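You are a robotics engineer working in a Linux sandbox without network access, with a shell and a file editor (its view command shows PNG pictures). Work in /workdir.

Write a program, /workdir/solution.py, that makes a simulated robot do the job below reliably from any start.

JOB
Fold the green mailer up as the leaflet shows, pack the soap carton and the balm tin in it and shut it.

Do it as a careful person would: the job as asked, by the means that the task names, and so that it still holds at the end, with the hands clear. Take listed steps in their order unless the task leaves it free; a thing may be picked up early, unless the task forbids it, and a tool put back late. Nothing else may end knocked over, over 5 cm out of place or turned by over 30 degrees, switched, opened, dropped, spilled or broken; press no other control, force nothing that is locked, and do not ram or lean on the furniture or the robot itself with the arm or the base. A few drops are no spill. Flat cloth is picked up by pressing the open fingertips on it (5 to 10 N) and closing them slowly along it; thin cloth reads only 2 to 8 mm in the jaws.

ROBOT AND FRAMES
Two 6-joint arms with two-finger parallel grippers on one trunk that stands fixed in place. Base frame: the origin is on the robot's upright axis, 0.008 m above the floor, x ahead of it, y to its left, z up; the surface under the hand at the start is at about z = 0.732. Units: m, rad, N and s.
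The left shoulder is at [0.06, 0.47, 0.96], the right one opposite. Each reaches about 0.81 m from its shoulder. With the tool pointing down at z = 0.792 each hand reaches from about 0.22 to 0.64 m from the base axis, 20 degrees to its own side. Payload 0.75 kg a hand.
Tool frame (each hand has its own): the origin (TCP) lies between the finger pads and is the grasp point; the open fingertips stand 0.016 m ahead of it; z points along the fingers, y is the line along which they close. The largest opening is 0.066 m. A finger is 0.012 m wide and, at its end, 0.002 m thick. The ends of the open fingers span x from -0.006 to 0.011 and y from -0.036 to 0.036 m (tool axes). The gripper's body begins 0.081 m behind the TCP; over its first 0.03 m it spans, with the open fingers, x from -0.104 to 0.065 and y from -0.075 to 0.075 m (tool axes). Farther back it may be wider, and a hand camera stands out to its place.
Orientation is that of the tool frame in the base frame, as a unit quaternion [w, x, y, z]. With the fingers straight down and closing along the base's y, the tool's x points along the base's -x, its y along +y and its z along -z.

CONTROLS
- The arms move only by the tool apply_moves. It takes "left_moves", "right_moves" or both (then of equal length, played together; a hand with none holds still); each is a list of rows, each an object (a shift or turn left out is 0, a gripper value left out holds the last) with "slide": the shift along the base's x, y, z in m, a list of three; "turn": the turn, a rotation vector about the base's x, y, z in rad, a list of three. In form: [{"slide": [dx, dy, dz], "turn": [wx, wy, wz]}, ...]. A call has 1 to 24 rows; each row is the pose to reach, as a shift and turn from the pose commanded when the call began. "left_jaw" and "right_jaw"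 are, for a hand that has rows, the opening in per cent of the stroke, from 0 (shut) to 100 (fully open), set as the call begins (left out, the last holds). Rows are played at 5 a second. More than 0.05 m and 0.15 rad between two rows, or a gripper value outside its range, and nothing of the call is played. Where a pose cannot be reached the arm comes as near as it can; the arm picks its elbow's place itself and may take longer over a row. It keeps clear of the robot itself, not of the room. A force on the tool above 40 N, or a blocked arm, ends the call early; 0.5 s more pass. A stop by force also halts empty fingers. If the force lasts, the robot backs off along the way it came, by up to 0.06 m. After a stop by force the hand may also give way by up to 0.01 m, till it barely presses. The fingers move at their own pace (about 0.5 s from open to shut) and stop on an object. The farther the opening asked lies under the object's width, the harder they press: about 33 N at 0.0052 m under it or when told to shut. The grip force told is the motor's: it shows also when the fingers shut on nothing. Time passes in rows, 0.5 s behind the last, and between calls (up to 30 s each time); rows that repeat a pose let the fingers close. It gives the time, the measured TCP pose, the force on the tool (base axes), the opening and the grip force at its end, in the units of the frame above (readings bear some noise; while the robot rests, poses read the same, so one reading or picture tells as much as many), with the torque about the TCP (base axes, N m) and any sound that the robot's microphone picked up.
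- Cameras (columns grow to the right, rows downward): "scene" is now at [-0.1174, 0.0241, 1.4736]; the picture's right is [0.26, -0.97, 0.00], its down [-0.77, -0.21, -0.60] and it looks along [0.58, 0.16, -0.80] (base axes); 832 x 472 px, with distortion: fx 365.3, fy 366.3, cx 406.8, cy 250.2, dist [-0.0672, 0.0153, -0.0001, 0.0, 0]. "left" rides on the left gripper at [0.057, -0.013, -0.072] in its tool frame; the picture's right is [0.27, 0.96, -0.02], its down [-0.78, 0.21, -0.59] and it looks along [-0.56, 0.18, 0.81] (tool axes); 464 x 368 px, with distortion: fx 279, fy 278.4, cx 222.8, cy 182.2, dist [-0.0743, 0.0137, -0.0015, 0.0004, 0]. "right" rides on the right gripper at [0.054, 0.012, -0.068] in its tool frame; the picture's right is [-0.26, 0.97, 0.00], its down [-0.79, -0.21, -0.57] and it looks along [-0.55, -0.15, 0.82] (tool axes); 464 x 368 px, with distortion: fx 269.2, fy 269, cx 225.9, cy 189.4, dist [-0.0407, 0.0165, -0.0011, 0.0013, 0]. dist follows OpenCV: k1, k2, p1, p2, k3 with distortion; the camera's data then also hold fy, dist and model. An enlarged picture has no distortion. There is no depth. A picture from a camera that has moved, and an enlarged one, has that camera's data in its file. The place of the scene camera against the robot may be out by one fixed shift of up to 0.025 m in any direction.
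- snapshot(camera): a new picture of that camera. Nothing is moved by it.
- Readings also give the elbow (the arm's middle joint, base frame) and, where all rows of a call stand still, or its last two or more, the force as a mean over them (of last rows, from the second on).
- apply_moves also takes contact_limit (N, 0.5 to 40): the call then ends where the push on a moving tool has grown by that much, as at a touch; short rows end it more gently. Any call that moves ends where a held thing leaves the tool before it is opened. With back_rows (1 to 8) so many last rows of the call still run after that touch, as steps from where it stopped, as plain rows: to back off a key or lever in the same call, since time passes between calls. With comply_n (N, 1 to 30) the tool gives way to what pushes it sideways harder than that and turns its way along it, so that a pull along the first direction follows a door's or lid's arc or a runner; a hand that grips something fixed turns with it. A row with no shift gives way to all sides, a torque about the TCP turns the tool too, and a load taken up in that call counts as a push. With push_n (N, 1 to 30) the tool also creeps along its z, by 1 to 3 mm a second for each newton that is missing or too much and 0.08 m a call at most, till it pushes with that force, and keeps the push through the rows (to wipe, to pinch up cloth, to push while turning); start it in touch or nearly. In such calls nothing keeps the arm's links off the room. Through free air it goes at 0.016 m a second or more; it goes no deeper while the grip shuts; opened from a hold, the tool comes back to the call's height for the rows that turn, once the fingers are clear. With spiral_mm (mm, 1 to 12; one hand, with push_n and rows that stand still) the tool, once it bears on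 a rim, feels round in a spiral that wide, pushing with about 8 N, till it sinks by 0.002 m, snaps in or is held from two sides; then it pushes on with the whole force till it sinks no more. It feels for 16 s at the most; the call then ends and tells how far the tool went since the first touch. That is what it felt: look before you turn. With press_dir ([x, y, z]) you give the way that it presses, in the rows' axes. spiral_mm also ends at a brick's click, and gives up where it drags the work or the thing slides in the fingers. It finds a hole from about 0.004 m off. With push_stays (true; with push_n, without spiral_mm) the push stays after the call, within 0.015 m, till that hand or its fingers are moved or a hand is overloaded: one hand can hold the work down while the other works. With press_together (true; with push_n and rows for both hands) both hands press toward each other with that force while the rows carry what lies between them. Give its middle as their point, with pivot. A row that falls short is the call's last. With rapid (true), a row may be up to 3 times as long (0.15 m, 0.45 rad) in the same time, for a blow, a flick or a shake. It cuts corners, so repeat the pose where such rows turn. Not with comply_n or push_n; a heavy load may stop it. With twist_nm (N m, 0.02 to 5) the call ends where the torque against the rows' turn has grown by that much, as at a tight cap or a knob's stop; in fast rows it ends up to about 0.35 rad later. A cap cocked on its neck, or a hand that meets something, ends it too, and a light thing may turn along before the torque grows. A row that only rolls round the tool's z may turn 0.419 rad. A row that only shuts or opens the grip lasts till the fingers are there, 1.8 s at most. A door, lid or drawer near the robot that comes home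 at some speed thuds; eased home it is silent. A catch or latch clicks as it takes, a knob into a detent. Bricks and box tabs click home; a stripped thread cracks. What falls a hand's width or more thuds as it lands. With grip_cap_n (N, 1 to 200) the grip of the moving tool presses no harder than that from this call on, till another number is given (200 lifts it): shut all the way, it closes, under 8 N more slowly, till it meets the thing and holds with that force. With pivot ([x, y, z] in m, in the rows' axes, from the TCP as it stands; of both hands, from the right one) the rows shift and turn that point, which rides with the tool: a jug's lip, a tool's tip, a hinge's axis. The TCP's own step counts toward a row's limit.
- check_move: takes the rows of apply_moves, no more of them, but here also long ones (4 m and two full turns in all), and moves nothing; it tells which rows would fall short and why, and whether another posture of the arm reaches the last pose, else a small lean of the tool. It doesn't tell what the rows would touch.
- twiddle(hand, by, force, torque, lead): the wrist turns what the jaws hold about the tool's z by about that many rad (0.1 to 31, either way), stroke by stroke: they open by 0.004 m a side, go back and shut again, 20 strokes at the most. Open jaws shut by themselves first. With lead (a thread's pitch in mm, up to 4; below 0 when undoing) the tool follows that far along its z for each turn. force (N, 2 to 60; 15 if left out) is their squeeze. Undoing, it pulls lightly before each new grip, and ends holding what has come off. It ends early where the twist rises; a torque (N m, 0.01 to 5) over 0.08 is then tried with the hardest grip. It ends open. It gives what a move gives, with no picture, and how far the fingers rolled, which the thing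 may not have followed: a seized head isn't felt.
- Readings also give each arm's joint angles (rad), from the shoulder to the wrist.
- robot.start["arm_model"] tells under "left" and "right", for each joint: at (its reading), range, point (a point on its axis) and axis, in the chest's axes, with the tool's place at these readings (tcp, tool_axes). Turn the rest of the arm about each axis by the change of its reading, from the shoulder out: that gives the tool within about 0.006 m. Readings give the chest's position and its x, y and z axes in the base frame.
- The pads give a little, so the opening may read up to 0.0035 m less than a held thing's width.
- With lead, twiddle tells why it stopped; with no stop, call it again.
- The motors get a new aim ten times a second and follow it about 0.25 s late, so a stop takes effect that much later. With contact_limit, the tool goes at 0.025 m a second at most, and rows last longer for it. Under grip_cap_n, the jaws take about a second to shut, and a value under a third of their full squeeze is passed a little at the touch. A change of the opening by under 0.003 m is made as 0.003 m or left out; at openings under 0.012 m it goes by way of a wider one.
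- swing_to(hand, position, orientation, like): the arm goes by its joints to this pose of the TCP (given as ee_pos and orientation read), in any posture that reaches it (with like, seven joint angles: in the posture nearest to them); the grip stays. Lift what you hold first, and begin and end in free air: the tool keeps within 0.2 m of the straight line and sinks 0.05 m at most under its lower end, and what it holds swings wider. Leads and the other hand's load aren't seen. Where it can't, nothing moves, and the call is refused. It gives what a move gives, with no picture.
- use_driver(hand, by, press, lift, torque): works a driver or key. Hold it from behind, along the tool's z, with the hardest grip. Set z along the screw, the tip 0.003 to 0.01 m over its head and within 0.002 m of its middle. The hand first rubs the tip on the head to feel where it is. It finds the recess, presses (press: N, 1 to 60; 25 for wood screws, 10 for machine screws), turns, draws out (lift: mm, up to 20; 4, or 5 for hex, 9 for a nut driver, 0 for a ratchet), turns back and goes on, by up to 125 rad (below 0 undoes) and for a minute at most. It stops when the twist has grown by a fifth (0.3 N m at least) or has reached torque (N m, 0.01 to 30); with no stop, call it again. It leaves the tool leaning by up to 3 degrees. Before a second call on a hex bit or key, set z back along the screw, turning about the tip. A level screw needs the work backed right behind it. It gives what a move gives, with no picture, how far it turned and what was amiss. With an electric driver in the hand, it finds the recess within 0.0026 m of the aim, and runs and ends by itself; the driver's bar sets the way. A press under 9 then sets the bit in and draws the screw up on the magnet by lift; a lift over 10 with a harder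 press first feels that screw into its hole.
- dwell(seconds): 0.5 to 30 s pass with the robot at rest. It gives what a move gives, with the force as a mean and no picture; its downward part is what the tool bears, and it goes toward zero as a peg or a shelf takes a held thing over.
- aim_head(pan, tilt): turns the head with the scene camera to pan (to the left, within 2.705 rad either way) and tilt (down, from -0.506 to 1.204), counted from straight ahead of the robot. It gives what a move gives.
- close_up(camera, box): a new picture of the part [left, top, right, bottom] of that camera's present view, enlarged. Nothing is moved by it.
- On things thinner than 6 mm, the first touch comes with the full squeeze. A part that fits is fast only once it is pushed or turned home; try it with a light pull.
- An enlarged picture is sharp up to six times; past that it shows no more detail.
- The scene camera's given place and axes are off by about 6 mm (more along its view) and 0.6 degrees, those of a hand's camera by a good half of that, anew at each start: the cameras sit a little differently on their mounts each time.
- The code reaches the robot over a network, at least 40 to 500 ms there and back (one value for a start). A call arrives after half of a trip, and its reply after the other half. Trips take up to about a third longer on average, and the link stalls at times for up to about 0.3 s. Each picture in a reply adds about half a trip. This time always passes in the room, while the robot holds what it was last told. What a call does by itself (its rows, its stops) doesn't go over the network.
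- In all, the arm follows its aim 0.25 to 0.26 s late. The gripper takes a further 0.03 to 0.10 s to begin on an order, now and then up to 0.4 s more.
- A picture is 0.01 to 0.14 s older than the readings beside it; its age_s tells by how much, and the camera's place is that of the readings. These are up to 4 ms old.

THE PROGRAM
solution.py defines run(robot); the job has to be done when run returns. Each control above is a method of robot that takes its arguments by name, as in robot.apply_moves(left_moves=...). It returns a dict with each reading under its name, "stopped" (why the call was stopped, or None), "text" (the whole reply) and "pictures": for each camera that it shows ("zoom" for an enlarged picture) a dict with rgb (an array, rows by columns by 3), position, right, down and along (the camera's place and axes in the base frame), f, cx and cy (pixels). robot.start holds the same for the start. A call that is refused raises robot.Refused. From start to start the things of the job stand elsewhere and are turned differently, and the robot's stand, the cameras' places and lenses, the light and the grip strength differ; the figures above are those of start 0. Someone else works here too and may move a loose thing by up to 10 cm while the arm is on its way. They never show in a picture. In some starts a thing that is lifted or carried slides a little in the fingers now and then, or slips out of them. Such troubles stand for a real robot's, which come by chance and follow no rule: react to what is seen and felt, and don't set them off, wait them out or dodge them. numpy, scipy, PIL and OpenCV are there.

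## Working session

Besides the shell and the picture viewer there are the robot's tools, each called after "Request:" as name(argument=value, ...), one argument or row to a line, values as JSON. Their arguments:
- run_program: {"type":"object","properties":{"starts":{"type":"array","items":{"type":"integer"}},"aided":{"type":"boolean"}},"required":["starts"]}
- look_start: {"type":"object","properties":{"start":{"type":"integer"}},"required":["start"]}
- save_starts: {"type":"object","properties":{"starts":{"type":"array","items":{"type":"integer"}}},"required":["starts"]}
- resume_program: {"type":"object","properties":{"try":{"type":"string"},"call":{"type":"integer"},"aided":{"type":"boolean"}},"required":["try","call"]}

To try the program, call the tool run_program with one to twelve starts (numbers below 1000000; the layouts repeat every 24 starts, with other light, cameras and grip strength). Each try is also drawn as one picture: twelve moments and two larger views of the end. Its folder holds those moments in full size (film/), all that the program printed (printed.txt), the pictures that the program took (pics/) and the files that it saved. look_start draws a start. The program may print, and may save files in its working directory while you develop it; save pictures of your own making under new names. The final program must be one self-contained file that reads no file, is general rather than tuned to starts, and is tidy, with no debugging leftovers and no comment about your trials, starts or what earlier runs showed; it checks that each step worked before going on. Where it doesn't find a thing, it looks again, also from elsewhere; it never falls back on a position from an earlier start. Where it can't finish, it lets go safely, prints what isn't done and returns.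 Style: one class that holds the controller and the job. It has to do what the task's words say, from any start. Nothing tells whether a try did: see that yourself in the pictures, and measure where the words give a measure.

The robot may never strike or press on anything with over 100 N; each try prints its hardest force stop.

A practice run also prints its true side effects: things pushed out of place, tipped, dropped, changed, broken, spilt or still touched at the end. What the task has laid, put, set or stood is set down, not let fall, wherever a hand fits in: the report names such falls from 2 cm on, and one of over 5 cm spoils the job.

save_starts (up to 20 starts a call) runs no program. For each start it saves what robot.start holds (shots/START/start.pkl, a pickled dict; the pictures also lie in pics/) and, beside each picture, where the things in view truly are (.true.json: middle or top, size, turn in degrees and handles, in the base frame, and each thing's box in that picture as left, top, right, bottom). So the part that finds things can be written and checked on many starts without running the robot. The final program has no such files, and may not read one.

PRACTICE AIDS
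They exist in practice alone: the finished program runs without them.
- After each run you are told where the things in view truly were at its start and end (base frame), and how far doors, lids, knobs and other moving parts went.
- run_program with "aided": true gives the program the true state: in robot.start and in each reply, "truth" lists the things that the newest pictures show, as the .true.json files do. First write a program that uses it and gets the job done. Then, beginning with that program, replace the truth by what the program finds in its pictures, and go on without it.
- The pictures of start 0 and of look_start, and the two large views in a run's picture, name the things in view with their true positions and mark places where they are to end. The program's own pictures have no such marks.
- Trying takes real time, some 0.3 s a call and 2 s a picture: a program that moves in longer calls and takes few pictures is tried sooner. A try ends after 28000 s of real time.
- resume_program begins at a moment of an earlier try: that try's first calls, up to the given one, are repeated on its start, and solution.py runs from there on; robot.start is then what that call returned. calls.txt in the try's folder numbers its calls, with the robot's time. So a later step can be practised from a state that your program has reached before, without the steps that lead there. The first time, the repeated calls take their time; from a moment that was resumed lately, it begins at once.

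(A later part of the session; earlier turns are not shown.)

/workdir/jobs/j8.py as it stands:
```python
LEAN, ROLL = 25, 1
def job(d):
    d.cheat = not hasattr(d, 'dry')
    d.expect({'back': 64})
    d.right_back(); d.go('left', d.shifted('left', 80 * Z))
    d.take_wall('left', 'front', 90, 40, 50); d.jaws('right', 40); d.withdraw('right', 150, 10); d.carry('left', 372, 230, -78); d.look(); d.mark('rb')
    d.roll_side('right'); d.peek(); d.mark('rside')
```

```bash
cd /workdir && ls && cat src/a_model.py && cat mk
```

```text
__pycache__
dev
dry.py
fl.py
jobs
lg
mk
pics
runs
sh.py
shots
solution.py
src
start0
tmp
"""Folds the green mailer, packs the soap carton and the balm tin in it and shuts it.

Lengths are in mm. The mailer's own axes: X to its right, Y toward its lid, Z up, from the middle of its base.
"""
import cv2
import numpy as np
from scipy.spatial.transform import Rotation

rad = np.radians
X, Y, Z = np.eye(3)
SIDE = {'left': -1, 'right': 1}
OTHER = {'left': 'right', 'right': 'left'}
OUTWARD = {'front': -Y, 'back': Y}

SHOULDER = {'left': np.array([60., 470, 960]), 'right': np.array([60., -470, 960])}
UPPER_ARM, FOREARM, HAND = np.array([59.55, 0, 300]), 300., 199.8
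TOOL_AXES = np.array([[0., 0, 1], [0, 1, 0], [-1, 0, 0]])
JOINT_LOW = np.array([-3.0, -1.78, .15, -3.0, .2, -3.0])
JOINT_HIGH = np.array([3.0, 1.2, 3.05, 3.0, 2.15, 3.0])
STICTION = np.array([2, 11, 7.5, 2.5, 3.6, 3.5]) / 1e3
SAG = np.array([0, 30, 36, 38, 20, 0]) / 1e6
STIFFNESS = np.array([120, 265, 250, 130, 170, 20]) * 1e3
STROKE = 66.
FINGERTIP = np.array([4., 0, 16])
FINGER_EDGES = np.array([[(14.4, 13.3, -9), (9.1, 3.1, 16)], [(8.1, .2, 16), (.6, .2, 16)], [(-.4, .2, 16), (-9.4, 2.7, -9)]])

# Parts of the estimated state: the mailer's place and turn, its creases, and the errors of cameras and arms.
POSE, FOLDS, SCENE = np.arange(4), np.arange(4, 20), np.arange(20, 26)
MOUNT = {'left': np.arange(26, 32), 'right': np.arange(32, 38)}
ARM = {'left': np.arange(38, 60), 'right': np.arange(60, 82)}


def rot(vector):
    return cv2.Rodrigues(np.array(vector, float))[0]


def rotvec(matrix):
    return Rotation.from_matrix(matrix).as_rotvec()


def unit(v):
    return v / np.linalg.norm(v, axis=-1, keepdims=True)


def toward(a, b, degrees):
    """The direction a turned toward the direction b."""
    return a * np.cos(rad(degrees)) + b * np.sin(rad(degrees))


def forward(hand, q):
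    """Place and axes of the TCP at the joint angles q, and the Jacobian."""
    R, p, axes, points = np.eye(3), SHOULDER[hand], [], []
    for angle, axis, link in zip(q - [0, 0, np.pi / 2, 0, 0, 0], (Z, Y, Y, X, Y, X),
                                 (0 * X, UPPER_ARM, FOREARM * X, 0 * X, 0 * X, HAND * X)):
        axes.append(R @ axis)
        points.append(p)
        R = R @ rot(axis * angle)
        p = p + R @ link
    return p, R @ TOOL_AXES, np.c_[np.cross(axes, p - points), axes].T


def inverse(hand, p, R):
    wrist = p - R[:, 2] * HAND - SHOULDER[hand]
    span, upper, bend = np.linalg.norm(wrist), np.linalg.norm(UPPER_ARM), np.arctan2(UPPER_ARM[0], UPPER_ARM[2])
    pan = np.arctan2(wrist[1], wrist[0])
    lift = np.arccos(wrist[2] / span) - bend - np.arccos(min(1, (upper ** 2 + span ** 2 - FOREARM ** 2) / (2 * upper * span)))
    elbow = bend + np.arccos(min(1, (span ** 2 - upper ** 2 - FOREARM ** 2) / (2 * upper * FOREARM)))
    M = (rot(Z * pan) @ rot(Y * (lift + elbow - np.pi / 2))).T @ R @ TOOL_AXES.T
    return np.array([pan, lift, elbow, np.arctan2(M[1, 0], -M[2, 0]), np.arccos(np.clip(M[0, 0], -1, 1)),
                     np.arctan2(M[0, 1], M[0, 2])])


def error_modes(hand, p, R):
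    """How the tool shifts and turns with local play, joint offsets, sag and the arm's seat on the trunk."""
    J = forward(hand, inverse(hand, p, R))[2]
    seat = np.eye(6)
    seat[:3, 3:] = np.cross(np.eye(3), p - SHOULDER[hand]).T
    return np.c_[np.diag([1.5] * 3 + [.005] * 3), J * [.015, .015, .015, .04, .03, .04],
                 (J * J[2])[:, 1:5] * 2e-5, seat * ([4] * 3 + [.012] * 3)]


def die_cut():
    """The panels of the flat blank: parent, a point on the crease, the crease's axis, outline."""
    def whole(half):
        return half + [(-x, y) for x, y in half[::-1] if x]
    panels = {
        'base': (None, (0, 0), X, whole([(93.2, -58), (93.2, 58)])),
        'front': ('base', (0, -56.5), -X, whole(
            [(0, -109), (5.5, -110.5), (9.5, -114.5), (11, -120), (91.5, -120), (91.5, -56.5)])),
        'back': ('base', (0, 56.5), X, whole([(91.5, 56.5), (91.5, 119.8)])),
        'lid': ('back', (0, 119.6), X, whole([(83.3, 119.6), (83.3, 229.5)])),
        'tuck': ('lid', (0, 229.5), X, whole([(78, 229.5), (78, 262), (76.3, 271), (71.2, 279.2), (63, 284.3), (54, 286)]))}
    ear = [(90, 59), (139, 59), (143.8, 63.5), (143.8, 101.5), (119, 115.5), (90, 117.3)]
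    wing = [(81.8, 122), (91, 124), (104, 130), (116, 140), (127, 153.5), (137, 168), (137, 203.5), (81.8, 222.9)]
    for side, s in SIDE.items():
        for name, parent, crease, outline in (
                ('front ear', 'front', 90, [(x, -y) for x, y in ear[::-1]]),
                ('back ear', 'back', 90, ear),
                ('wing', 'lid', 81.8, wing),
                ('outer', 'base', 93.2, [(93.2, -58.2), (157.7, -58.2), (157.7, 58.2), (93.2, 58.2)]),
                ('top', side + ' outer', 156.2, [(156.2, -54), (163.1, -54), (163.1, 54), (156.2, 54)]),
                ('inner', side + ' top', 163.1, [(163.1, -54), (225.7, -51), (225.7, 51), (163.1, 54)])):
            panels[f'{side} {name}'] = (parent, (s * crease, 0), -s * Y, [(s * x, y) for x, y in outline[::s]])
    return {name: (parent, np.array([*point, 0.]), axis, np.array(outline, float))
            for name, (parent, point, axis, outline) in panels.items()}


def rim_samples(step=6):
    rows = []
    for k, (_, _, _, outline) in enumerate(PANELS.values()):
        for a, b in zip(outline, np.roll(outline, -1, 0)):
            n = int(np.linalg.norm(b - a) / step + .3)
            rows += [(k, *(a + (b - a) * (i + .5) / n), 0, *unit(b - a), 0) for i in range(n)]
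    rows = np.array(rows)
    return rows[:, 0].astype(int), rows[:, 1:4], rows[:, 4:]


PANELS = die_cut()
NAMES = list(PANELS)
CREASE = dict(zip(NAMES[1:], FOLDS))
RIM_PANEL, RIM, RIM_ALONG = rim_samples()
STENCIL = np.array([cv2.fillPoly(np.zeros((700, 700), np.uint8), [np.int32((panel[3] + 350) * 16)], 1, shift=4)
                    for panel in PANELS.values()], bool)


def panel_frames(pose, folds):
    """For each panel the turn and shift that take it from the flat blank to where it is."""
    frames = {'base': (rot(Z * rad(pose[3])), pose[:3] + 1.5 * Z)}
    for name, angle in zip(CREASE, folds):
        parent, point, axis, _ = PANELS[name]
        R, t = frames[parent]
        turned = R @ rot(axis * rad(angle))
        frames[name] = turned, t + (R - turned) @ point
    return [np.array(part) for part in zip(*frames.values())]


def cast(frames, eye, rays):
    """The panel that each ray meets first, or -1."""
    R, t = frames
    start = np.einsum('kj,kji->ki', eye - t, R)[:, None]
    way = rays @ R
    depth = -start[..., 2] / (way[..., 2] + 1e-12)
    spot = np.clip(start + depth[..., None] * way + 350.5, 0, 699).astype(int)
    hit = STENCIL[np.arange(len(R))[:, None], spot[..., 1], spot[..., 0]] & (depth > 0)
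    return np.where(hit.any(0), np.where(hit, depth, np.inf).argmin(0), -1)


def project(pic, points):
    """Pixels of points given in the camera's axes."""
    x, y = (points[..., i] / np.maximum(points[..., 2], 1) for i in (0, 1))
    k1, k2, p1, p2, _ = pic.get('dist', [0] * 5)
    r = x * x + y * y
    s = 1 + k1 * r + k2 * r * r
    x, y = x * s + 2 * p1 * x * y + p2 * (r + 2 * x * x), y * s + p1 * (r + 2 * y * y) + 2 * p2 * x * y
    pixels = np.stack([pic['f'] * x + pic['cx'], pic.get('fy', pic['f']) * y + pic['cy']], -1)
    return np.where(r[..., None] < 3, pixels, -1e3)


def unproject(pic, pixels):
    lens = np.array([[pic['f'], 0, pic['cx']], [0, pic.get('fy', pic['f']), pic['cy']], [0, 0, 1]])
    flat = cv2.undistortPoints(np.array(pixels, float).reshape(-1, 1, 2), lens, np.array(pic.get('dist', [0] * 5), float))
    return np.c_[flat[:, 0], np.ones(len(flat))]


def sample(image, pixels):
    pixels = pixels.astype(np.float32)
    return cv2.remap(image, pixels[..., 0], pixels[..., 1], cv2.INTER_LINEAR)


def smooth(pic):
    return cv2.GaussianBlur(pic['rgb'].astype(np.float32), (0, 0), .8)


def card_score(rgb):
    """1 on green card, -1 on anything else that is bright, 0 on the dark robot."""
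    red, green, blue = np.moveaxis(rgb, -1, 0)
    return np.where((green > 1.12 * red + 4) & (green > blue + 3), 1, np.where(rgb.max(-1) > 90, -1, 0)).astype(np.float32)


def peak(score, slope, steps):
    """Where along each row the slope is steepest among the places that the score allows."""
    best = np.clip(score.argmax(1), 1, len(steps) - 2)
    a, b, c = (slope[np.arange(len(best)), best + i] for i in (-1, 0, 1))
    return steps[best] + (steps[1] - steps[0]) * np.clip((a - c) / (2 * np.minimum(a - 2 * b + c, -1e-6)), -1, 1)


def rim_points(frames, eye, which=slice(None)):
    """Points of the panels' outlines on the faces turned to the eye, and which faces these are."""
    R, t = (part[RIM_PANEL[which]] for part in frames)
    points = np.einsum('nij,nj->ni', R, RIM[which]) + t
    face = np.sign(((eye - points) * R[:, :, 2]).sum(1))[:, None]
    return points + 1.5 * R[:, :, 2] * face, face


def find_edges(pic, frames, eye, axes, reach):
    """Rim samples on the mailer's silhouette with the pixel where each is seen and the outline's normal there."""
    points, face = rim_points(frames, eye)
    pixels = project(pic, (points - eye) @ axes)
    along = project(pic, (points + np.einsum('nij,nj->ni', frames[0][RIM_PANEL], RIM_ALONG) - eye) @ axes) - pixels
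    normal = unit(along[:, ::-1] * [-1, 1] + 1e-9) * face
    depth = (points - eye) @ axes[:, 2]
    gap = normal * np.maximum(3, 3 * pic['f'] / np.maximum(depth, 30))[:, None]
    k = np.flatnonzero((pixels > 4).all(1) & (pixels + 5 < pic['rgb'].shape[1::-1]).all(1) & (depth > 30)
                       & (cast(frames, eye, unproject(pic, pixels - gap) @ axes.T) == RIM_PANEL)
                       & (cast(frames, eye, unproject(pic, pixels + 1.5 * gap) @ axes.T) < 0))
    if not len(k):
        return k, pixels[k], normal[k]
    steps = np.arange(-reach - 5, reach + 5.1, .5)
    rgb = sample(smooth(pic), pixels[k, None] + steps[:, None] * normal[k, None])
    green, card = rgb[..., 1] - rgb[..., 0], card_score(rgb)
    drop = green[:, 8:-12] - green[:, 12:-8]
    score = np.where((card[:, 4:-16] > 0) & (card[:, 20:] < 0), drop, 0) * (1 - .3 * np.abs(steps[10:-10]) / reach)
    seen = pixels[k] + peak(score, drop, steps[10:-10])[:, None] * normal[k]
    good = score.max(1) > 8
    return k[good], seen[good], (normal / np.maximum(1, pic['f'] / np.maximum(depth, 30))[:, None])[k][good]


#!/bin/bash
# mk JOB [RUN MARK]
cd /workdir
cat src/a_model.py src/b_core.py src/c_job.py src/z_dev.py jobs/$1.py > solution.py
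if [ -n "$2" ]; then d=$(ls -d runs/$2_*); echo "SAVED='$(cat $d/mark_$3.txt)'" >> solution.py; echo "$(basename $d) call $(grep "===== $3\$" $d/log.txt | tail -1| cut -d' ' -f1)"; else echo "SAVED=None" >> solution.py; fi
python3 -m py_compile solution.py
```

```bash
cd /workdir && cat src/b_core.py
```

```text
class MailerPacker:
    """Keeps one estimate of the mailer and of the robot's own errors, and works from it."""

    def __init__(self, robot):
        self.robot = robot
        self.reading = robot.start
        self.state = np.zeros(82)
        self.state[POSE] = 0, 0, 732, 0
        self.cov = np.diag(np.r_[100, 100, 15, 30, [.1] * 16, [15] * 3, [.012] * 3,
                                 ([2.5, 2.5, 3.5] + [.005] * 3) * 2, [1] * 44] ** 2.)
        self.scene = robot.start['pictures']['scene']
        self.goal, self.command, self.joints, self.drift, self.trim = {}, {}, {}, {}, {}
        for hand in SIDE:
            self.trim[hand] = np.zeros(6)
            self.resume(hand)

    # Estimate

    def read_pose(self, hand):
        return (np.array(self.reading[hand + '_ee_pos']) * 1000,
                Rotation.from_quat(np.roll(self.reading[hand + '_orientation'], -1)).as_matrix())

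    def true_pose(self, hand):
        p, R = self.read_pose(hand)
        error = error_modes(hand, p, R) @ self.state[ARM[hand]]
        return p + error[:3], rot(error[3:]) @ R

    def opening(self, hand):
        return self.reading[hand + '_gripper_width'] * 1000

    def fold(self, name):
        return self.state[CREASE[name]]

    def box_axes(self):
        return rot(Z * rad(self.state[3]))

    def world(self, point):
        return self.state[:3] + self.box_axes() @ point

    def local(self, point):
        return (point - self.state[:3]) @ self.box_axes()

    def panel(self, name, point):
        """Where a point of the flat blank now is in the mailer's frame, and its panel's axes."""
        R, t = (part[NAMES.index(name)] for part in panel_frames(np.zeros(4), self.state[FOLDS]))
        return R @ point + t, R

    def view(self, camera, pic):
        """A picture, its camera's place and axes as a function of the state, and the parts of the state in that."""
        eye, axes = np.array(pic['position']) * 1000, np.c_[pic['right'], pic['down'], pic['along']]
        if camera == 'scene':
            return pic, lambda x: (eye + x[SCENE[:3]], rot(x[SCENE[3:]]) @ axes), SCENE
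        p, R = self.read_pose(camera)
        modes = error_modes(camera, p, R)

        def place(x):
            error, mount = modes @ x[ARM[camera]], x[MOUNT[camera]]
            tool = rot(error[3:]) @ R
            return p + error[:3] + tool @ ((eye - p) @ R + mount[:3]), tool @ rot(mount[3:]) @ R.T @ axes
        return pic, place, np.r_[MOUNT[camera], ARM[camera]]

    def picture(self, camera):
        return self.view(camera, self.robot.snapshot(camera=camera)['pictures'][camera])

    def close_up(self, points, margin):
        eye, axes = self.view('scene', self.scene)[1](self.state)
        pixels = project(self.scene, (points - eye) @ axes)
        size = self.scene['rgb'].shape[1::-1]
        box = np.r_[np.clip(pixels.min(0) - margin, 0, size), np.clip(pixels.max(0) + margin, 0, size)]
        return self.view('scene', self.robot.close_up(camera='scene', box=box.astype(int).tolist())['pictures']['zoom'])

    def update(self, match, parts, reaches):
        """Robust iterated Kalman update; match(reach) seeks edges and gives their misfit as a function of the state."""
        prior, known = self.state.copy(), np.linalg.inv(self.cov)
        for reach in reaches:
            misfit = match(reach)
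            start, r = self.state.copy(), misfit(self.state)
            J = np.zeros((len(r), len(start)))
            for i in parts:
                J[:, i] = (misfit(start + 1e-5 * np.eye(len(start))[i]) - r) / 1e-5
            for scale in np.linspace(reach / 3, reach / 6, 5):
                weight = 1 / (1 + ((r + J @ (self.state - start)) / scale) ** 2) / (reach / 3) ** 2
                total = known + (J.T * weight) @ J
                self.state = start - np.linalg.solve(total, (J.T * weight) @ r + known @ (start - prior))
        self.cov = np.linalg.inv(total)
        return np.abs(misfit(self.state)) < 1.2

    def fit_fingers(self, hand, pic):
        """Finds how the hand's camera sits on its mount from the open fingers' outlines."""
        p, R = self.read_pose(hand)
        eye, axes = (np.array(pic['position']) * 1000 - p) @ R, R.T @ np.c_[pic['right'], pic['down'], pic['along']]
        edges = FINGER_EDGES + Y * self.opening(hand) / 2
        edges = np.r_[edges, edges[:, ::-1] * [1, -1, 1]]
        along = np.repeat(edges[:, 1] - edges[:, 0], 8, 0)
        points = np.repeat(edges[:, 0], 8, 0) + along * np.tile(np.linspace(.12, .88, 8), len(edges))[:, None]

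        def pixels(x, points):
            return project(pic, (points - eye - x[MOUNT[hand][:3]]) @ rot(x[MOUNT[hand][3:]]) @ axes)

        def match(reach):
            at = pixels(self.state, points)
            normal = unit((pixels(self.state, points + .01 * along) - at)[:, ::-1] * [-1, 1])
            steps = np.arange(-reach - 1, reach + 1.1, .5)
            light = sample(smooth(pic).max(2), at[:, None] + steps[:, None] * normal[:, None])
            rise = light[:, 4:] - light[:, :-4]
            seen = at + peak(rise / (40 + np.minimum.accumulate(light[:, ::-1], 1)[:, :3:-1]), rise, steps[2:-2])[:, None] * normal
            return lambda x: ((pixels(x, points) - seen) * normal).sum(1)
        return self.update(match, MOUNT[hand], (25, 20, 10, 5, 3)).mean() > .7

    def fit_mailer(self, views, reaches):
        def match(reach):
            frames = panel_frames(self.state[POSE], self.state[FOLDS])
            edges = [find_edges(pic, frames, *place(self.state), reach) for pic, place, _ in views]

            def misfit(x):
                frames, rows = panel_frames(x[POSE], x[FOLDS]), []
                for (pic, place, _), (k, seen, normal) in zip(views, edges):
                    eye, axes = place(x)
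                    rows.append(((project(pic, (rim_points(frames, eye, k)[0] - eye) @ axes) - seen) * normal).sum(1))
                return np.concatenate(rows)
            return misfit
        before = self.state, self.cov
        fits = self.update(match, np.unique(np.concatenate([POSE, FOLDS] + [view[2] for view in views])), reaches)
        if fits.sum() < max(25, .55 * len(fits)):
            self.state, self.cov = before
            return False
        return True

    def seek_mailer(self, turns):
        """Searches the table for the place where the mailer, folded as it is, covers the most green."""
        pic, place, _ = view = self.picture('scene')
        eye, axes = place(self.state)
        score = card_score(smooth(pic))
        R, t = panel_frames(np.zeros(4), self.state[FOLDS])
        k, y, x = np.nonzero(STENCIL[:, 14::16, 14::16])
        points = np.einsum('nij,nj->ni', R[k], np.c_[x * 16 - 336, y * 16 - 336, 0 * k]) + t[k]
        spots = np.array([(x, y, self.state[2]) for x in range(150, 620, 12) for y in range(-250, 480, 12)])
        sums = np.array([sample(score, project(pic, (spots[:, None] + points @ rot(Z * rad(turn)).T - eye) @ axes)).sum(1)
                         for turn in turns])
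        turn, spot = np.unravel_index(sums.argmax(), sums.shape)
        self.state[POSE] = *spots[spot], turns[turn]
        self.expect(shift=30)
        return self.fit_mailer([view], (12, 8, 5, 3))

    def expect(self, folds=None, spread=10, shift=3):
        """Notes what a step should have done to the creases, and that the mailer may have slid."""
        for name, angle in (folds or {}).items():
            self.state[CREASE[name]] = angle
            self.cov[CREASE[name], CREASE[name]] += spread ** 2
        self.cov[POSE, POSE] += np.square([shift, shift, 0, shift / 2])

    def look(self, *cameras, reaches=(24, 16, 10, 6, 4, 3)):
        frames = panel_frames(self.state[POSE], self.state[FOLDS])
        views = []
        for camera in cameras or ['scene']:
            if camera == 'scene':
                views.append(self.close_up(rim_points(frames, Z)[0], 20))
            else:
                self.cov[ARM[camera][:6], ARM[camera][:6]] += .3 ** 2
                views.append(self.picture(camera))
        return self.fit_mailer(views, reaches)

    # Motion

    def at(self, point, pointing, closing, finger=0., force=(0, 0, 0)):
        """The pose that puts the fingertips (or the one at tool y = finger) at a point of the mailer's frame."""
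        z = unit(pointing)
        y = unit(closing - z * (z @ closing))
        R = self.box_axes() @ np.c_[np.cross(y, z), y, z]
        return self.world(point) - R @ (FINGERTIP + finger * Y), R, self.box_axes() @ force

    def posture(self, hand, p, R):
        """The joint readings at which the tool truly has this pose."""
        error = np.zeros(6)
        for _ in range(2):
            error = error_modes(hand, p - error[:3], rot(-error[3:]) @ R) @ self.state[ARM[hand]]
        return inverse(hand, p - error[:3], rot(-error[3:]) @ R)

    def order(self, hand, p, R, force):
        """The command that brings the soft joints to this pose and presses there with this force."""
        q = self.posture(hand, p, R)
        J = forward(hand, q)[2]
        q = q + self.trim[hand] + force @ J[:3] / STIFFNESS
        self.drift[hand] = np.clip(self.drift[hand] + (q - self.joints[hand]) / .003, -1, 1)
        self.joints[hand] = q
        return forward(hand, q + STICTION * self.drift[hand] + SAG * J[2])[:2]

    def resume(self, hand):
        """Takes up the hand where it stands."""
        self.goal[hand] = *self.true_pose(hand), np.zeros(3)
        self.joints[hand], self.drift[hand] = inverse(hand, *self.read_pose(hand)) + self.trim[hand], np.zeros(6)
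        self.command[hand] = self.order(hand, *self.goal[hand])

    def move(self, ways, speed=120., jaws=None, **options):
        """Takes each hand through its poses, in step with the other."""
        rows = {hand: [] for hand in ways}
        for k in range(max(map(len, ways.values()))):
            legs = {}
            for hand, way in ways.items():
                (p, R, force), (p0, R0, force0) = way[min(k, len(way) - 1)], self.goal[hand]
                legs[hand] = p - p0, rotvec(R @ R0.T), force - force0
            n = 1 + int(5 * (np.linalg.norm(list(legs.values()), axis=2) / [speed, min(.6, speed / 120), 25]).max())
            for hand, (shift, turn, push) in legs.items():
                p, R, force = self.goal[hand]
                for s in np.arange(1, n + 1) / n:
                    self.goal[hand] = p + s * shift, rot(s * turn) @ R, force + s * push
                    rows[hand].append(self.order(hand, *self.goal[hand]))
        for first in range(0, max(map(len, rows.values())), 24):
            for hand in rows:
                part, (p0, R0) = rows[hand][first:first + 24], self.command[hand]
                options[hand + '_moves'] = [{'slide': ((p - p0) / 1000).tolist(), 'turn': rotvec(R @ R0.T).tolist()}
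                                            for p, R in part]
                self.command[hand] = part[-1]
                if jaws is not None:
                    options[hand + '_jaw'] = 100 * jaws / STROKE
            self.reading = self.robot.apply_moves(**options)
            if self.reading['stopped'] or 'out of reach' in self.reading['text']:
                for hand in rows:
                    self.resume(hand)
                raise RuntimeError(f"a move was cut short ({self.reading['stopped'] or 'out of reach'})")

    def go(self, hand, *way, **options):
        self.move({hand: way or [self.goal[hand]]}, **options)

    def settle(self, hand, *way, **options):
        """Moves through free air and trims out what the joints lag behind."""
        self.go(hand, *way, **options)
        self.trim[hand] += .8 * (self.posture(hand, *self.goal[hand][:2]) - inverse(hand, *self.read_pose(hand)))

    def swing(self, hand, pose, **options):
        """Goes to a pose by the joints."""
        a, b = inverse(hand, *self.goal[hand][:2]), inverse(hand, *pose[:2])
        way = [(*forward(hand, q)[:2], 0 * Z) for q in np.linspace(a, b, int(np.abs(b - a).max() / .08) + 2)[1:]]
        self.settle(hand, *way, speed=200, **options)

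    def shifted(self, hand, shift):
        return self.goal[hand][0] + self.box_axes() @ shift, self.goal[hand][1], 0 * Z
```

```bash
cd /workdir && cat src/c_job.py src/z_dev.py; ls src; cat src/j8.py src/j9.py 2>/dev/null
```

```text
    def margin(self, hand, pose):
        """How far the joints stay from their ends at this pose."""
        q = inverse(hand, *pose[:2])
        return min((q - JOINT_LOW).min(), (JOINT_HIGH - q).min())

    def radial(self, hand, point):
        """The level direction, in the mailer's axes, from the hand's shoulder to a point."""
        return unit((point - self.local(SHOULDER[hand])) * [1, 1, 0])

    # The job

    def calibrate(self):
        if not self.seek_mailer(np.arange(-180, 180, 8)):
            raise RuntimeError('the mailer was not found')
        for hand in SIDE:
            self.fit_fingers(hand, self.robot.start['pictures'][hand])
            self.look(hand, reaches=(40, 30, 20, 12, 6, 3))
        for hand, s in SIDE.items():
            home = self.goal[hand]
            out = self.radial(hand, 60 * Y)
            span = (60 * Y - self.local(SHOULDER[hand])) @ out
            point = 60 * Y + out * (np.clip(span - 90, 300, 540) - span)
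            for height, turn, lean in ((160, 0, 0), (140, 35, 25), (140, -35, -25)):
                ahead = rot(Z * rad(turn)) @ out
                across = np.cross(Z, ahead)
                self.swing(hand, self.at(point + height * Z, toward(toward(-Z, out, 10), across, lean), across), jaws=STROKE)
                self.look(hand, reaches=(40, 30, 20, 12, 6, 3))
            self.park(hand)

    def park(self, hand):
        self.swing(hand, (np.array([330., 110 - 330 * SIDE[hand], 960]), np.c_[-X, Y, -Z], 0 * Z))

    def drag(self, hand, point, shift):
        out = self.radial(hand, point)
        for lean in range(0, 60, 10):
            axes = toward(-Z, out, lean), np.cross(Z, out)
            if self.margin(hand, self.at(point, *axes)) > .1:
                break
        self.swing(hand, self.at(point + 40 * Z, *axes), jaws=0)
        self.go(hand, self.at(point, *axes), self.at(point, *axes, force=-12 * Z), self.at(point + shift, *axes, force=-12 * Z),
                self.at(point + shift + 3 * Z, *axes), self.at(point + shift + 40 * Z, *axes), speed=50)
        self.state[:3] = self.world(shift)
        self.expect(shift=15)

    def carry(self, hands, x, y, turn):
        """Slides the gripped mailer over the table."""
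        if isinstance(hands, str):
            hands = [hands]
        held = {hand: (self.local(self.goal[hand][0]), self.box_axes().T @ self.goal[hand][1]) for hand in hands}
        ways = {hand: [] for hand in hands}
        for self.state[POSE] in np.linspace(self.state[POSE], [x, y, self.state[2], turn], 6):
            for hand, (p, R) in held.items():
                ways[hand].append((self.world(p), self.box_axes() @ R, 0 * Z))
        self.move(ways, speed=60)
        self.expect(shift=10)

    def brace(self, hand, point, pointing, closing):
        """Holds the mailer down with shut fingertips."""
        self.swing(hand, self.at(point + 70 * Z - 40 * pointing, pointing, closing), jaws=0)
        self.settle(hand, self.at(point + 15 * Z, pointing, closing))
        self.go(hand, self.at(point, pointing, closing), self.at(point, pointing, closing, force=-12 * Z), speed=40)

    def jaws(self, hand, width, cap=200):
        self.go(hand, *[self.goal[hand]] * 4, jaws=width, grip_cap_n=cap)

    def withdraw(self, hand, back=50, up=120):
        """Draws the fingers back along themselves, then lifts the hand."""
        shift = -back * self.goal[hand][1][:, 2] @ self.box_axes()
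        self.go(hand, self.shifted(hand, 3 * Z), self.shifted(hand, shift), self.shifted(hand, shift + up * Z))

    def lift_flap(self, hand, name, crease, out, width, closing, angle, lean=0, most=48):
        """Lifts a flat flap: one finger presses on its crease, the other on its edge, and the hand tips over."""
        def pose(tilt, height=0, press=0, gap=STROKE):
            pointing = toward(toward(-Z, np.cross(Z, out), lean), out, tilt)
            return self.at(crease + out * place + (3 + height) * Z, pointing, closing, -gap / 2 * (closing @ out), -press * Z)
        place = -3
        self.swing(hand, pose(0, 90), jaws=STROKE)
        for _ in range(8):
            self.look('scene', hand)
            rest = self.fold(name)
            place = max(-3, width * np.cos(rad(rest)) + 4 - STROKE)
            if rest > angle:
                return pose
            self.settle(hand, pose(-2, 70), pose(-2, 10), speed=80)
            self.go(hand, pose(-2), pose(-2, press=12), speed=30)
            gap = width * np.cos(rad(rest)) - place
            self.go(hand, *[pose(-2, press=12, gap=gap)] * 3, jaws=gap - 20, grip_cap_n=7)
            gap = self.opening(hand)
            self.go(hand, *[pose(tilt, press=12, gap=gap) for tilt in np.linspace(10, most, 4)])
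            if rest > 15:
                self.robot.dwell(seconds=5)
            self.go(hand, *[pose(most, 8, gap=gap)] * 4, jaws=min(STROKE, gap + 20))
            self.go(hand, pose(most - 10, 40), pose(0, 70), jaws=STROKE)
            self.expect({name: rest + 17}, spread=15, shift=6)
        raise RuntimeError(f'the {name} flap would not come up')

    def seize(self, hand, pose):
        """Shuts the fingers on a lifted flap, which stands it upright."""
        self.settle(hand, pose(0, 70), pose(0, 10), speed=80)
        self.go(hand, pose(0), pose(0, press=10), speed=30)
        for gap in (54, 42, 32, 22, 12, 0):
            self.go(hand, *[pose(0, press=10, gap=gap)] * 3, jaws=gap, grip_cap_n=8)
        self.jaws(hand, 0)

    def wall_grip(self, hand, wall, angle, x, slope, back=0):
        """The pose that holds a wall's rim from the hand's own side, the wall standing at this angle."""
        s, out = SIDE[hand], OUTWARD[wall]
        up = toward(out, Z, angle)
        pointing = toward(-s * X, -up, slope)
        return self.at(56.5 * out + 1.5 * Z + s * x * X + 39 * up - back * pointing, pointing, s * np.cross(X, up))

    def turned(self, hand, point, axis, degrees, press=0):
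        """The way on which the hand turns about an axis through a point of the mailer's frame."""
        p, R, _ = self.goal[hand]
        point, axis = self.world(point), self.box_axes() @ axis
        turns = [rot(axis * rad(angle)) for angle in np.linspace(0, degrees, int(abs(degrees) / 10) + 2)[1:]]
        return [(point + turn @ (p - point), turn @ R, -press * Z) for turn in turns]

    def take_wall(self, hand, wall, least, x, slope):
        """Grips a wall's rim and stands the wall upright."""
        angle = max(self.fold(wall), least)
        self.swing(hand, self.wall_grip(hand, wall, angle, x, slope, 80), jaws=50)
        self.look('scene', hand)
        self.settle(hand, self.wall_grip(hand, wall, angle, x, slope, 40))
        self.go(hand, self.wall_grip(hand, wall, angle, x, slope), speed=60)
        self.jaws(hand, 0)
        self.bend_wall(hand, wall, 90 - angle)
        self.expect({wall: 90}, shift=6)

    def bend_wall(self, hand, wall, degrees):
        out = OUTWARD[wall]
        self.go(hand, *self.turned(hand, 56.5 * out + 1.5 * Z, np.cross(out, Z), degrees, 2), speed=70)

    def fold_ear(self, hand, wall, most):
        """Sweeps an ear round with shut fingertips, so far past square that it springs back to square."""
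        name, side, out = f'{hand} {wall} ear', SIDE[hand] * X, OUTWARD[wall]
        hinge, axes = self.panel(wall, 90 * side + 88 * out)
        inward = axes[:, 2]

        def pose(angle, radius=39):
            point = hinge + radius * toward(side, inward, angle) + 4 * toward(side, inward, angle - 90)
            ahead = toward(-side, out, np.interp(angle, (30, 100), (0, 42 if wall == 'back' else 8)))
            return self.at(point, toward(ahead, -Z, 47), np.cross(Z, ahead))
        p, R, force = pose(-28, 45)
        self.swing(hand, (p - 70 * R[:, 2] + 20 * Z, R, force), jaws=0)
        self.settle(hand, (p - 35 * R[:, 2], R, force))
        self.go(hand, pose(-28, 45), *map(pose, np.linspace(0, most, 11)), speed=70)
        self.peek()
        self.robot.dwell(seconds=8)
        self.go(hand, *map(pose, np.linspace(most, 60, 6)), pose(35, 75), speed=70)
        self.expect({name: .6 * most})

    def right_back(self):
        """Pushes the back wall upright again from behind."""
        ahead = toward(X, -Y, 20)

        def pose(angle, x=-72):
            return self.at(x * X + 56.5 * Y + 48 * toward(Y, Z, angle - 5), toward(ahead, -Z, 35), np.cross(Z, ahead))
        low = self.fold('back') - 20
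        self.swing('left', pose(low, -190), jaws=0)
        self.settle('left', pose(low, -120))
        self.go('left', pose(low), pose(75), pose(97), speed=60)
        self.robot.dwell(seconds=5)
        self.go('left', pose(60), pose(60, -190))
        self.expect({'back': 80})

    def roll_side(self, hand):
        """Raises a side wall, rolls its inner half over the ears and pinches the tabs home."""
        side, vise = SIDE[hand] * X, OTHER[hand]

        def pose(point, slope, gap):
            pointing = toward(toward(-side, -Z, slope), Y, LEAN * max(0, slope / 45 - 1))
            return self.at(point, pointing, np.cross(pointing, -Y * ROLL), ROLL * SIDE[hand] * gap / 2)

        def rising(angle, slope=28, gap=STROKE):
            return pose(95 * side + 95 * toward(side, Z, angle), slope, gap)

        def rolling(angle, slope):
            return pose(88 * side + 66 * Z + 38 * toward(Z, -side, angle), slope, STROKE)
        level = self.goal[vise]
        self.swing(hand, pose(255 * side + 70 * Z, 28, 0), jaws=0)
        self.go(vise, *self.turned(vise, -93 * side, np.cross(side, Z), 15))
        self.settle(hand, pose(225 * side + 35 * Z, 28, 0))
        self.go(hand, rising(20, gap=0), speed=60)
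        self.peek()
        self.go(vise, level, speed=40)
        self.go(hand, rising(35, gap=0), rising(50, gap=0), speed=60)
        self.go(hand, rising(60, 35), rising(75, 45), jaws=STROKE)
        self.carry(SIDE, 372, 150, -78)
        self.peek()
        self.mark(hand + 'up')
        self.go(hand, rising(90, 55), rolling(30, 65), rolling(60, 78), rolling(90, 90), speed=50)
        self.peek()
        self.go(hand, rolling(115, 90), pose(57 * side + 32 * Z, 90, STROKE), speed=40)
        self.peek()
        for gap, height in ((50, 26), (36, 21), (24, 18), (0, 18)):
            self.go(hand, *[pose(90 * side + height * Z, 90, 0)] * 3, jaws=gap)
        self.peek()
        self.jaws(hand, 40)
        self.withdraw(hand, 80, 20)


import pickle, base64, zlib, traceback
SHORT = {'left': 'L', 'right': 'R', 'front': 'f', 'back': 'b', 'wall': '', 'ear': 'E', 'outer': 'o', 'inner': 'i', 'top': 't', 'lid': 'lid', 'wing': 'W', 'tuck': 'tuck', 'flap': ''}
short = lambda n: ''.join(SHORT[w] for w in n.replace('lid wing', 'wing').split())
KEEP = 'state cov goal command joints drift trim'.split()


class Spy:
    def __init__(s, robot):
        s.r = robot; s.n = 0; s.T = {}; s.now = {}; s.start = robot.start; s.Refused = robot.Refused; s.note(robot.start)

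    def note(s, r):
        if r.get('truth'): s.now = {}
        for t in r.get('truth', []):
            s.T[t['name']] = t
            if 'now' in t and 'mailer' in t['name']: s.now[short(t['name'][13:])] = t['now']

    def __getattr__(s, name):
        def f(**k):
            r = getattr(s.r, name)(**k); s.n += 1; s.note(r); return r
        return f


class Dev(MailerPacker):
    verbose = True

    def __init__(s, robot):
        spy = Spy(robot); s.log = open('log.txt', 'w'); s.rec = []
        if SAVED:
            s.__dict__.update(pickle.loads(zlib.decompress(base64.b64decode(SAVED)))); s.robot = spy; spy.n = s.calls
        else:
            super().__init__(spy)

    def P(s, *a): print(s.robot.n, *a, file=s.log, flush=True)

    def mark(s, name):
        s.calls = s.robot.n; d = {k: v for k, v in s.__dict__.items() if k not in ('robot', 'log', 'rec')}
        d['scene'] = dict(s.scene, rgb=s.scene['rgb'] * 0); d['reading'] = dict(s.reading, pictures={}, truth=[], arm_model=0)
        open(f'mark_{name}.txt', 'w').write(base64.b64encode(zlib.compress(pickle.dumps(d))).decode()); s.P('=====', name)

    def truth(s):
        m = s.robot.T.get('green mailer')
        if not m: return ''
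        return 'M%d,%d,%d,t%d ' % (m['centre'][0] * 1000, m['centre'][1] * 1000, m['yaw'], m['tilt']) + ' '.join(f'{k}={v:.0f}' for k, v in sorted(s.robot.now.items()) if abs(v) >= 3)

    def move(s, ways, **k):
        try: super().move(ways, **k)
        finally:
            f = lambda v: ','.join('%d' % round(x) for x in v); t = ''
            for h in ways:
                p, R = s.true_pose(h); c, C, _ = s.goal[h]; a = s.local(p + R @ FINGERTIP)
                t += f"{h[0]} {f(a)} e{f(a - s.local(c + C @ FINGERTIP))} F{f(s.reading[h + '_contact_force'] @ s.box_axes())} w{s.opening(h):.0f} g{s.reading[h + '_grasp_force']:.0f} "
            extra = [l[:110] for l in s.reading['text'].split('\n') if any(w in l for w in ('sound', 'stopped', 'short', 'heard', 'click', 'reach'))]
            if s.verbose or extra: s.P(t + s.truth(), *extra)

    cheat = False

    def expect(s, folds=None, **k):
        if s.cheat and folds: folds = {n: s.robot.now.get(short(n), a) for n, a in folds.items()}
        super().expect(folds, **k)

    def update(s, *a):
        s.fits = super().update(*a); return s.fits

    def fit_mailer(s, views, reaches):
        before = s.state.copy(), s.cov.copy(); ok = super().fit_mailer(views, reaches); frames = panel_frames(s.state[POSE], s.state[FOLDS])
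        for i, (pic, place, _) in enumerate(views):
            eye, axes = place(s.state); im = pic['rgb'][..., ::-1].copy()
            for uv in project(pic, (rim_points(frames, eye)[0] - eye) @ axes): cv2.circle(im, tuple(np.int32(uv + .5)), 1, (0, 0, 255), -1)
            for uv in find_edges(pic, frames, eye, axes, 3)[1]: cv2.circle(im, tuple(np.int32(uv + .5)), 1, (255, 0, 0), -1)
            cv2.imwrite(f'fit_{s.robot.n:03d}_{i}.jpg', im)
            s.rec.append(dict(n=s.robot.n, pic=dict(pic, rgb=cv2.imencode('.jpg', pic['rgb'])[1]), eye=eye, axes=axes, before=before, after=s.state.copy(), now=dict(s.robot.now)))
        sd = np.sqrt(np.diag(s.cov))
        s.P('  fit' if ok else '  NOFIT', f'{s.fits.sum()}/{len(s.fits)}', '%.0f,%.0f,%.0f,%.0f' % tuple(s.state[POSE]),
            ' '.join(f'{short(n)}={s.fold(n):.0f}' + ('?' if sd[i] > 3 else '') for n, i in CREASE.items() if abs(s.fold(n)) >= 3), '|', s.truth())
        return ok

    def peek(s):
        s.close_up(np.array([s.world(np.array(p)) for p in ((-170, -80, 0), (170, -80, 0), (-170, 80, 150), (170, 80, 150))]), 5)


def run(robot):
    np.set_printoptions(precision=2, suppress=True, linewidth=200)
    d = Dev(robot)
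    try: job(d)
    except RuntimeError as e: d.P('ERR', e)
    except Exception: d.P(traceback.format_exc()[-700:])
    finally: pickle.dump(d.rec, open('rec.pkl', 'wb'))
a_model.py
b_core.py
c_job.py
z_dev.py
```

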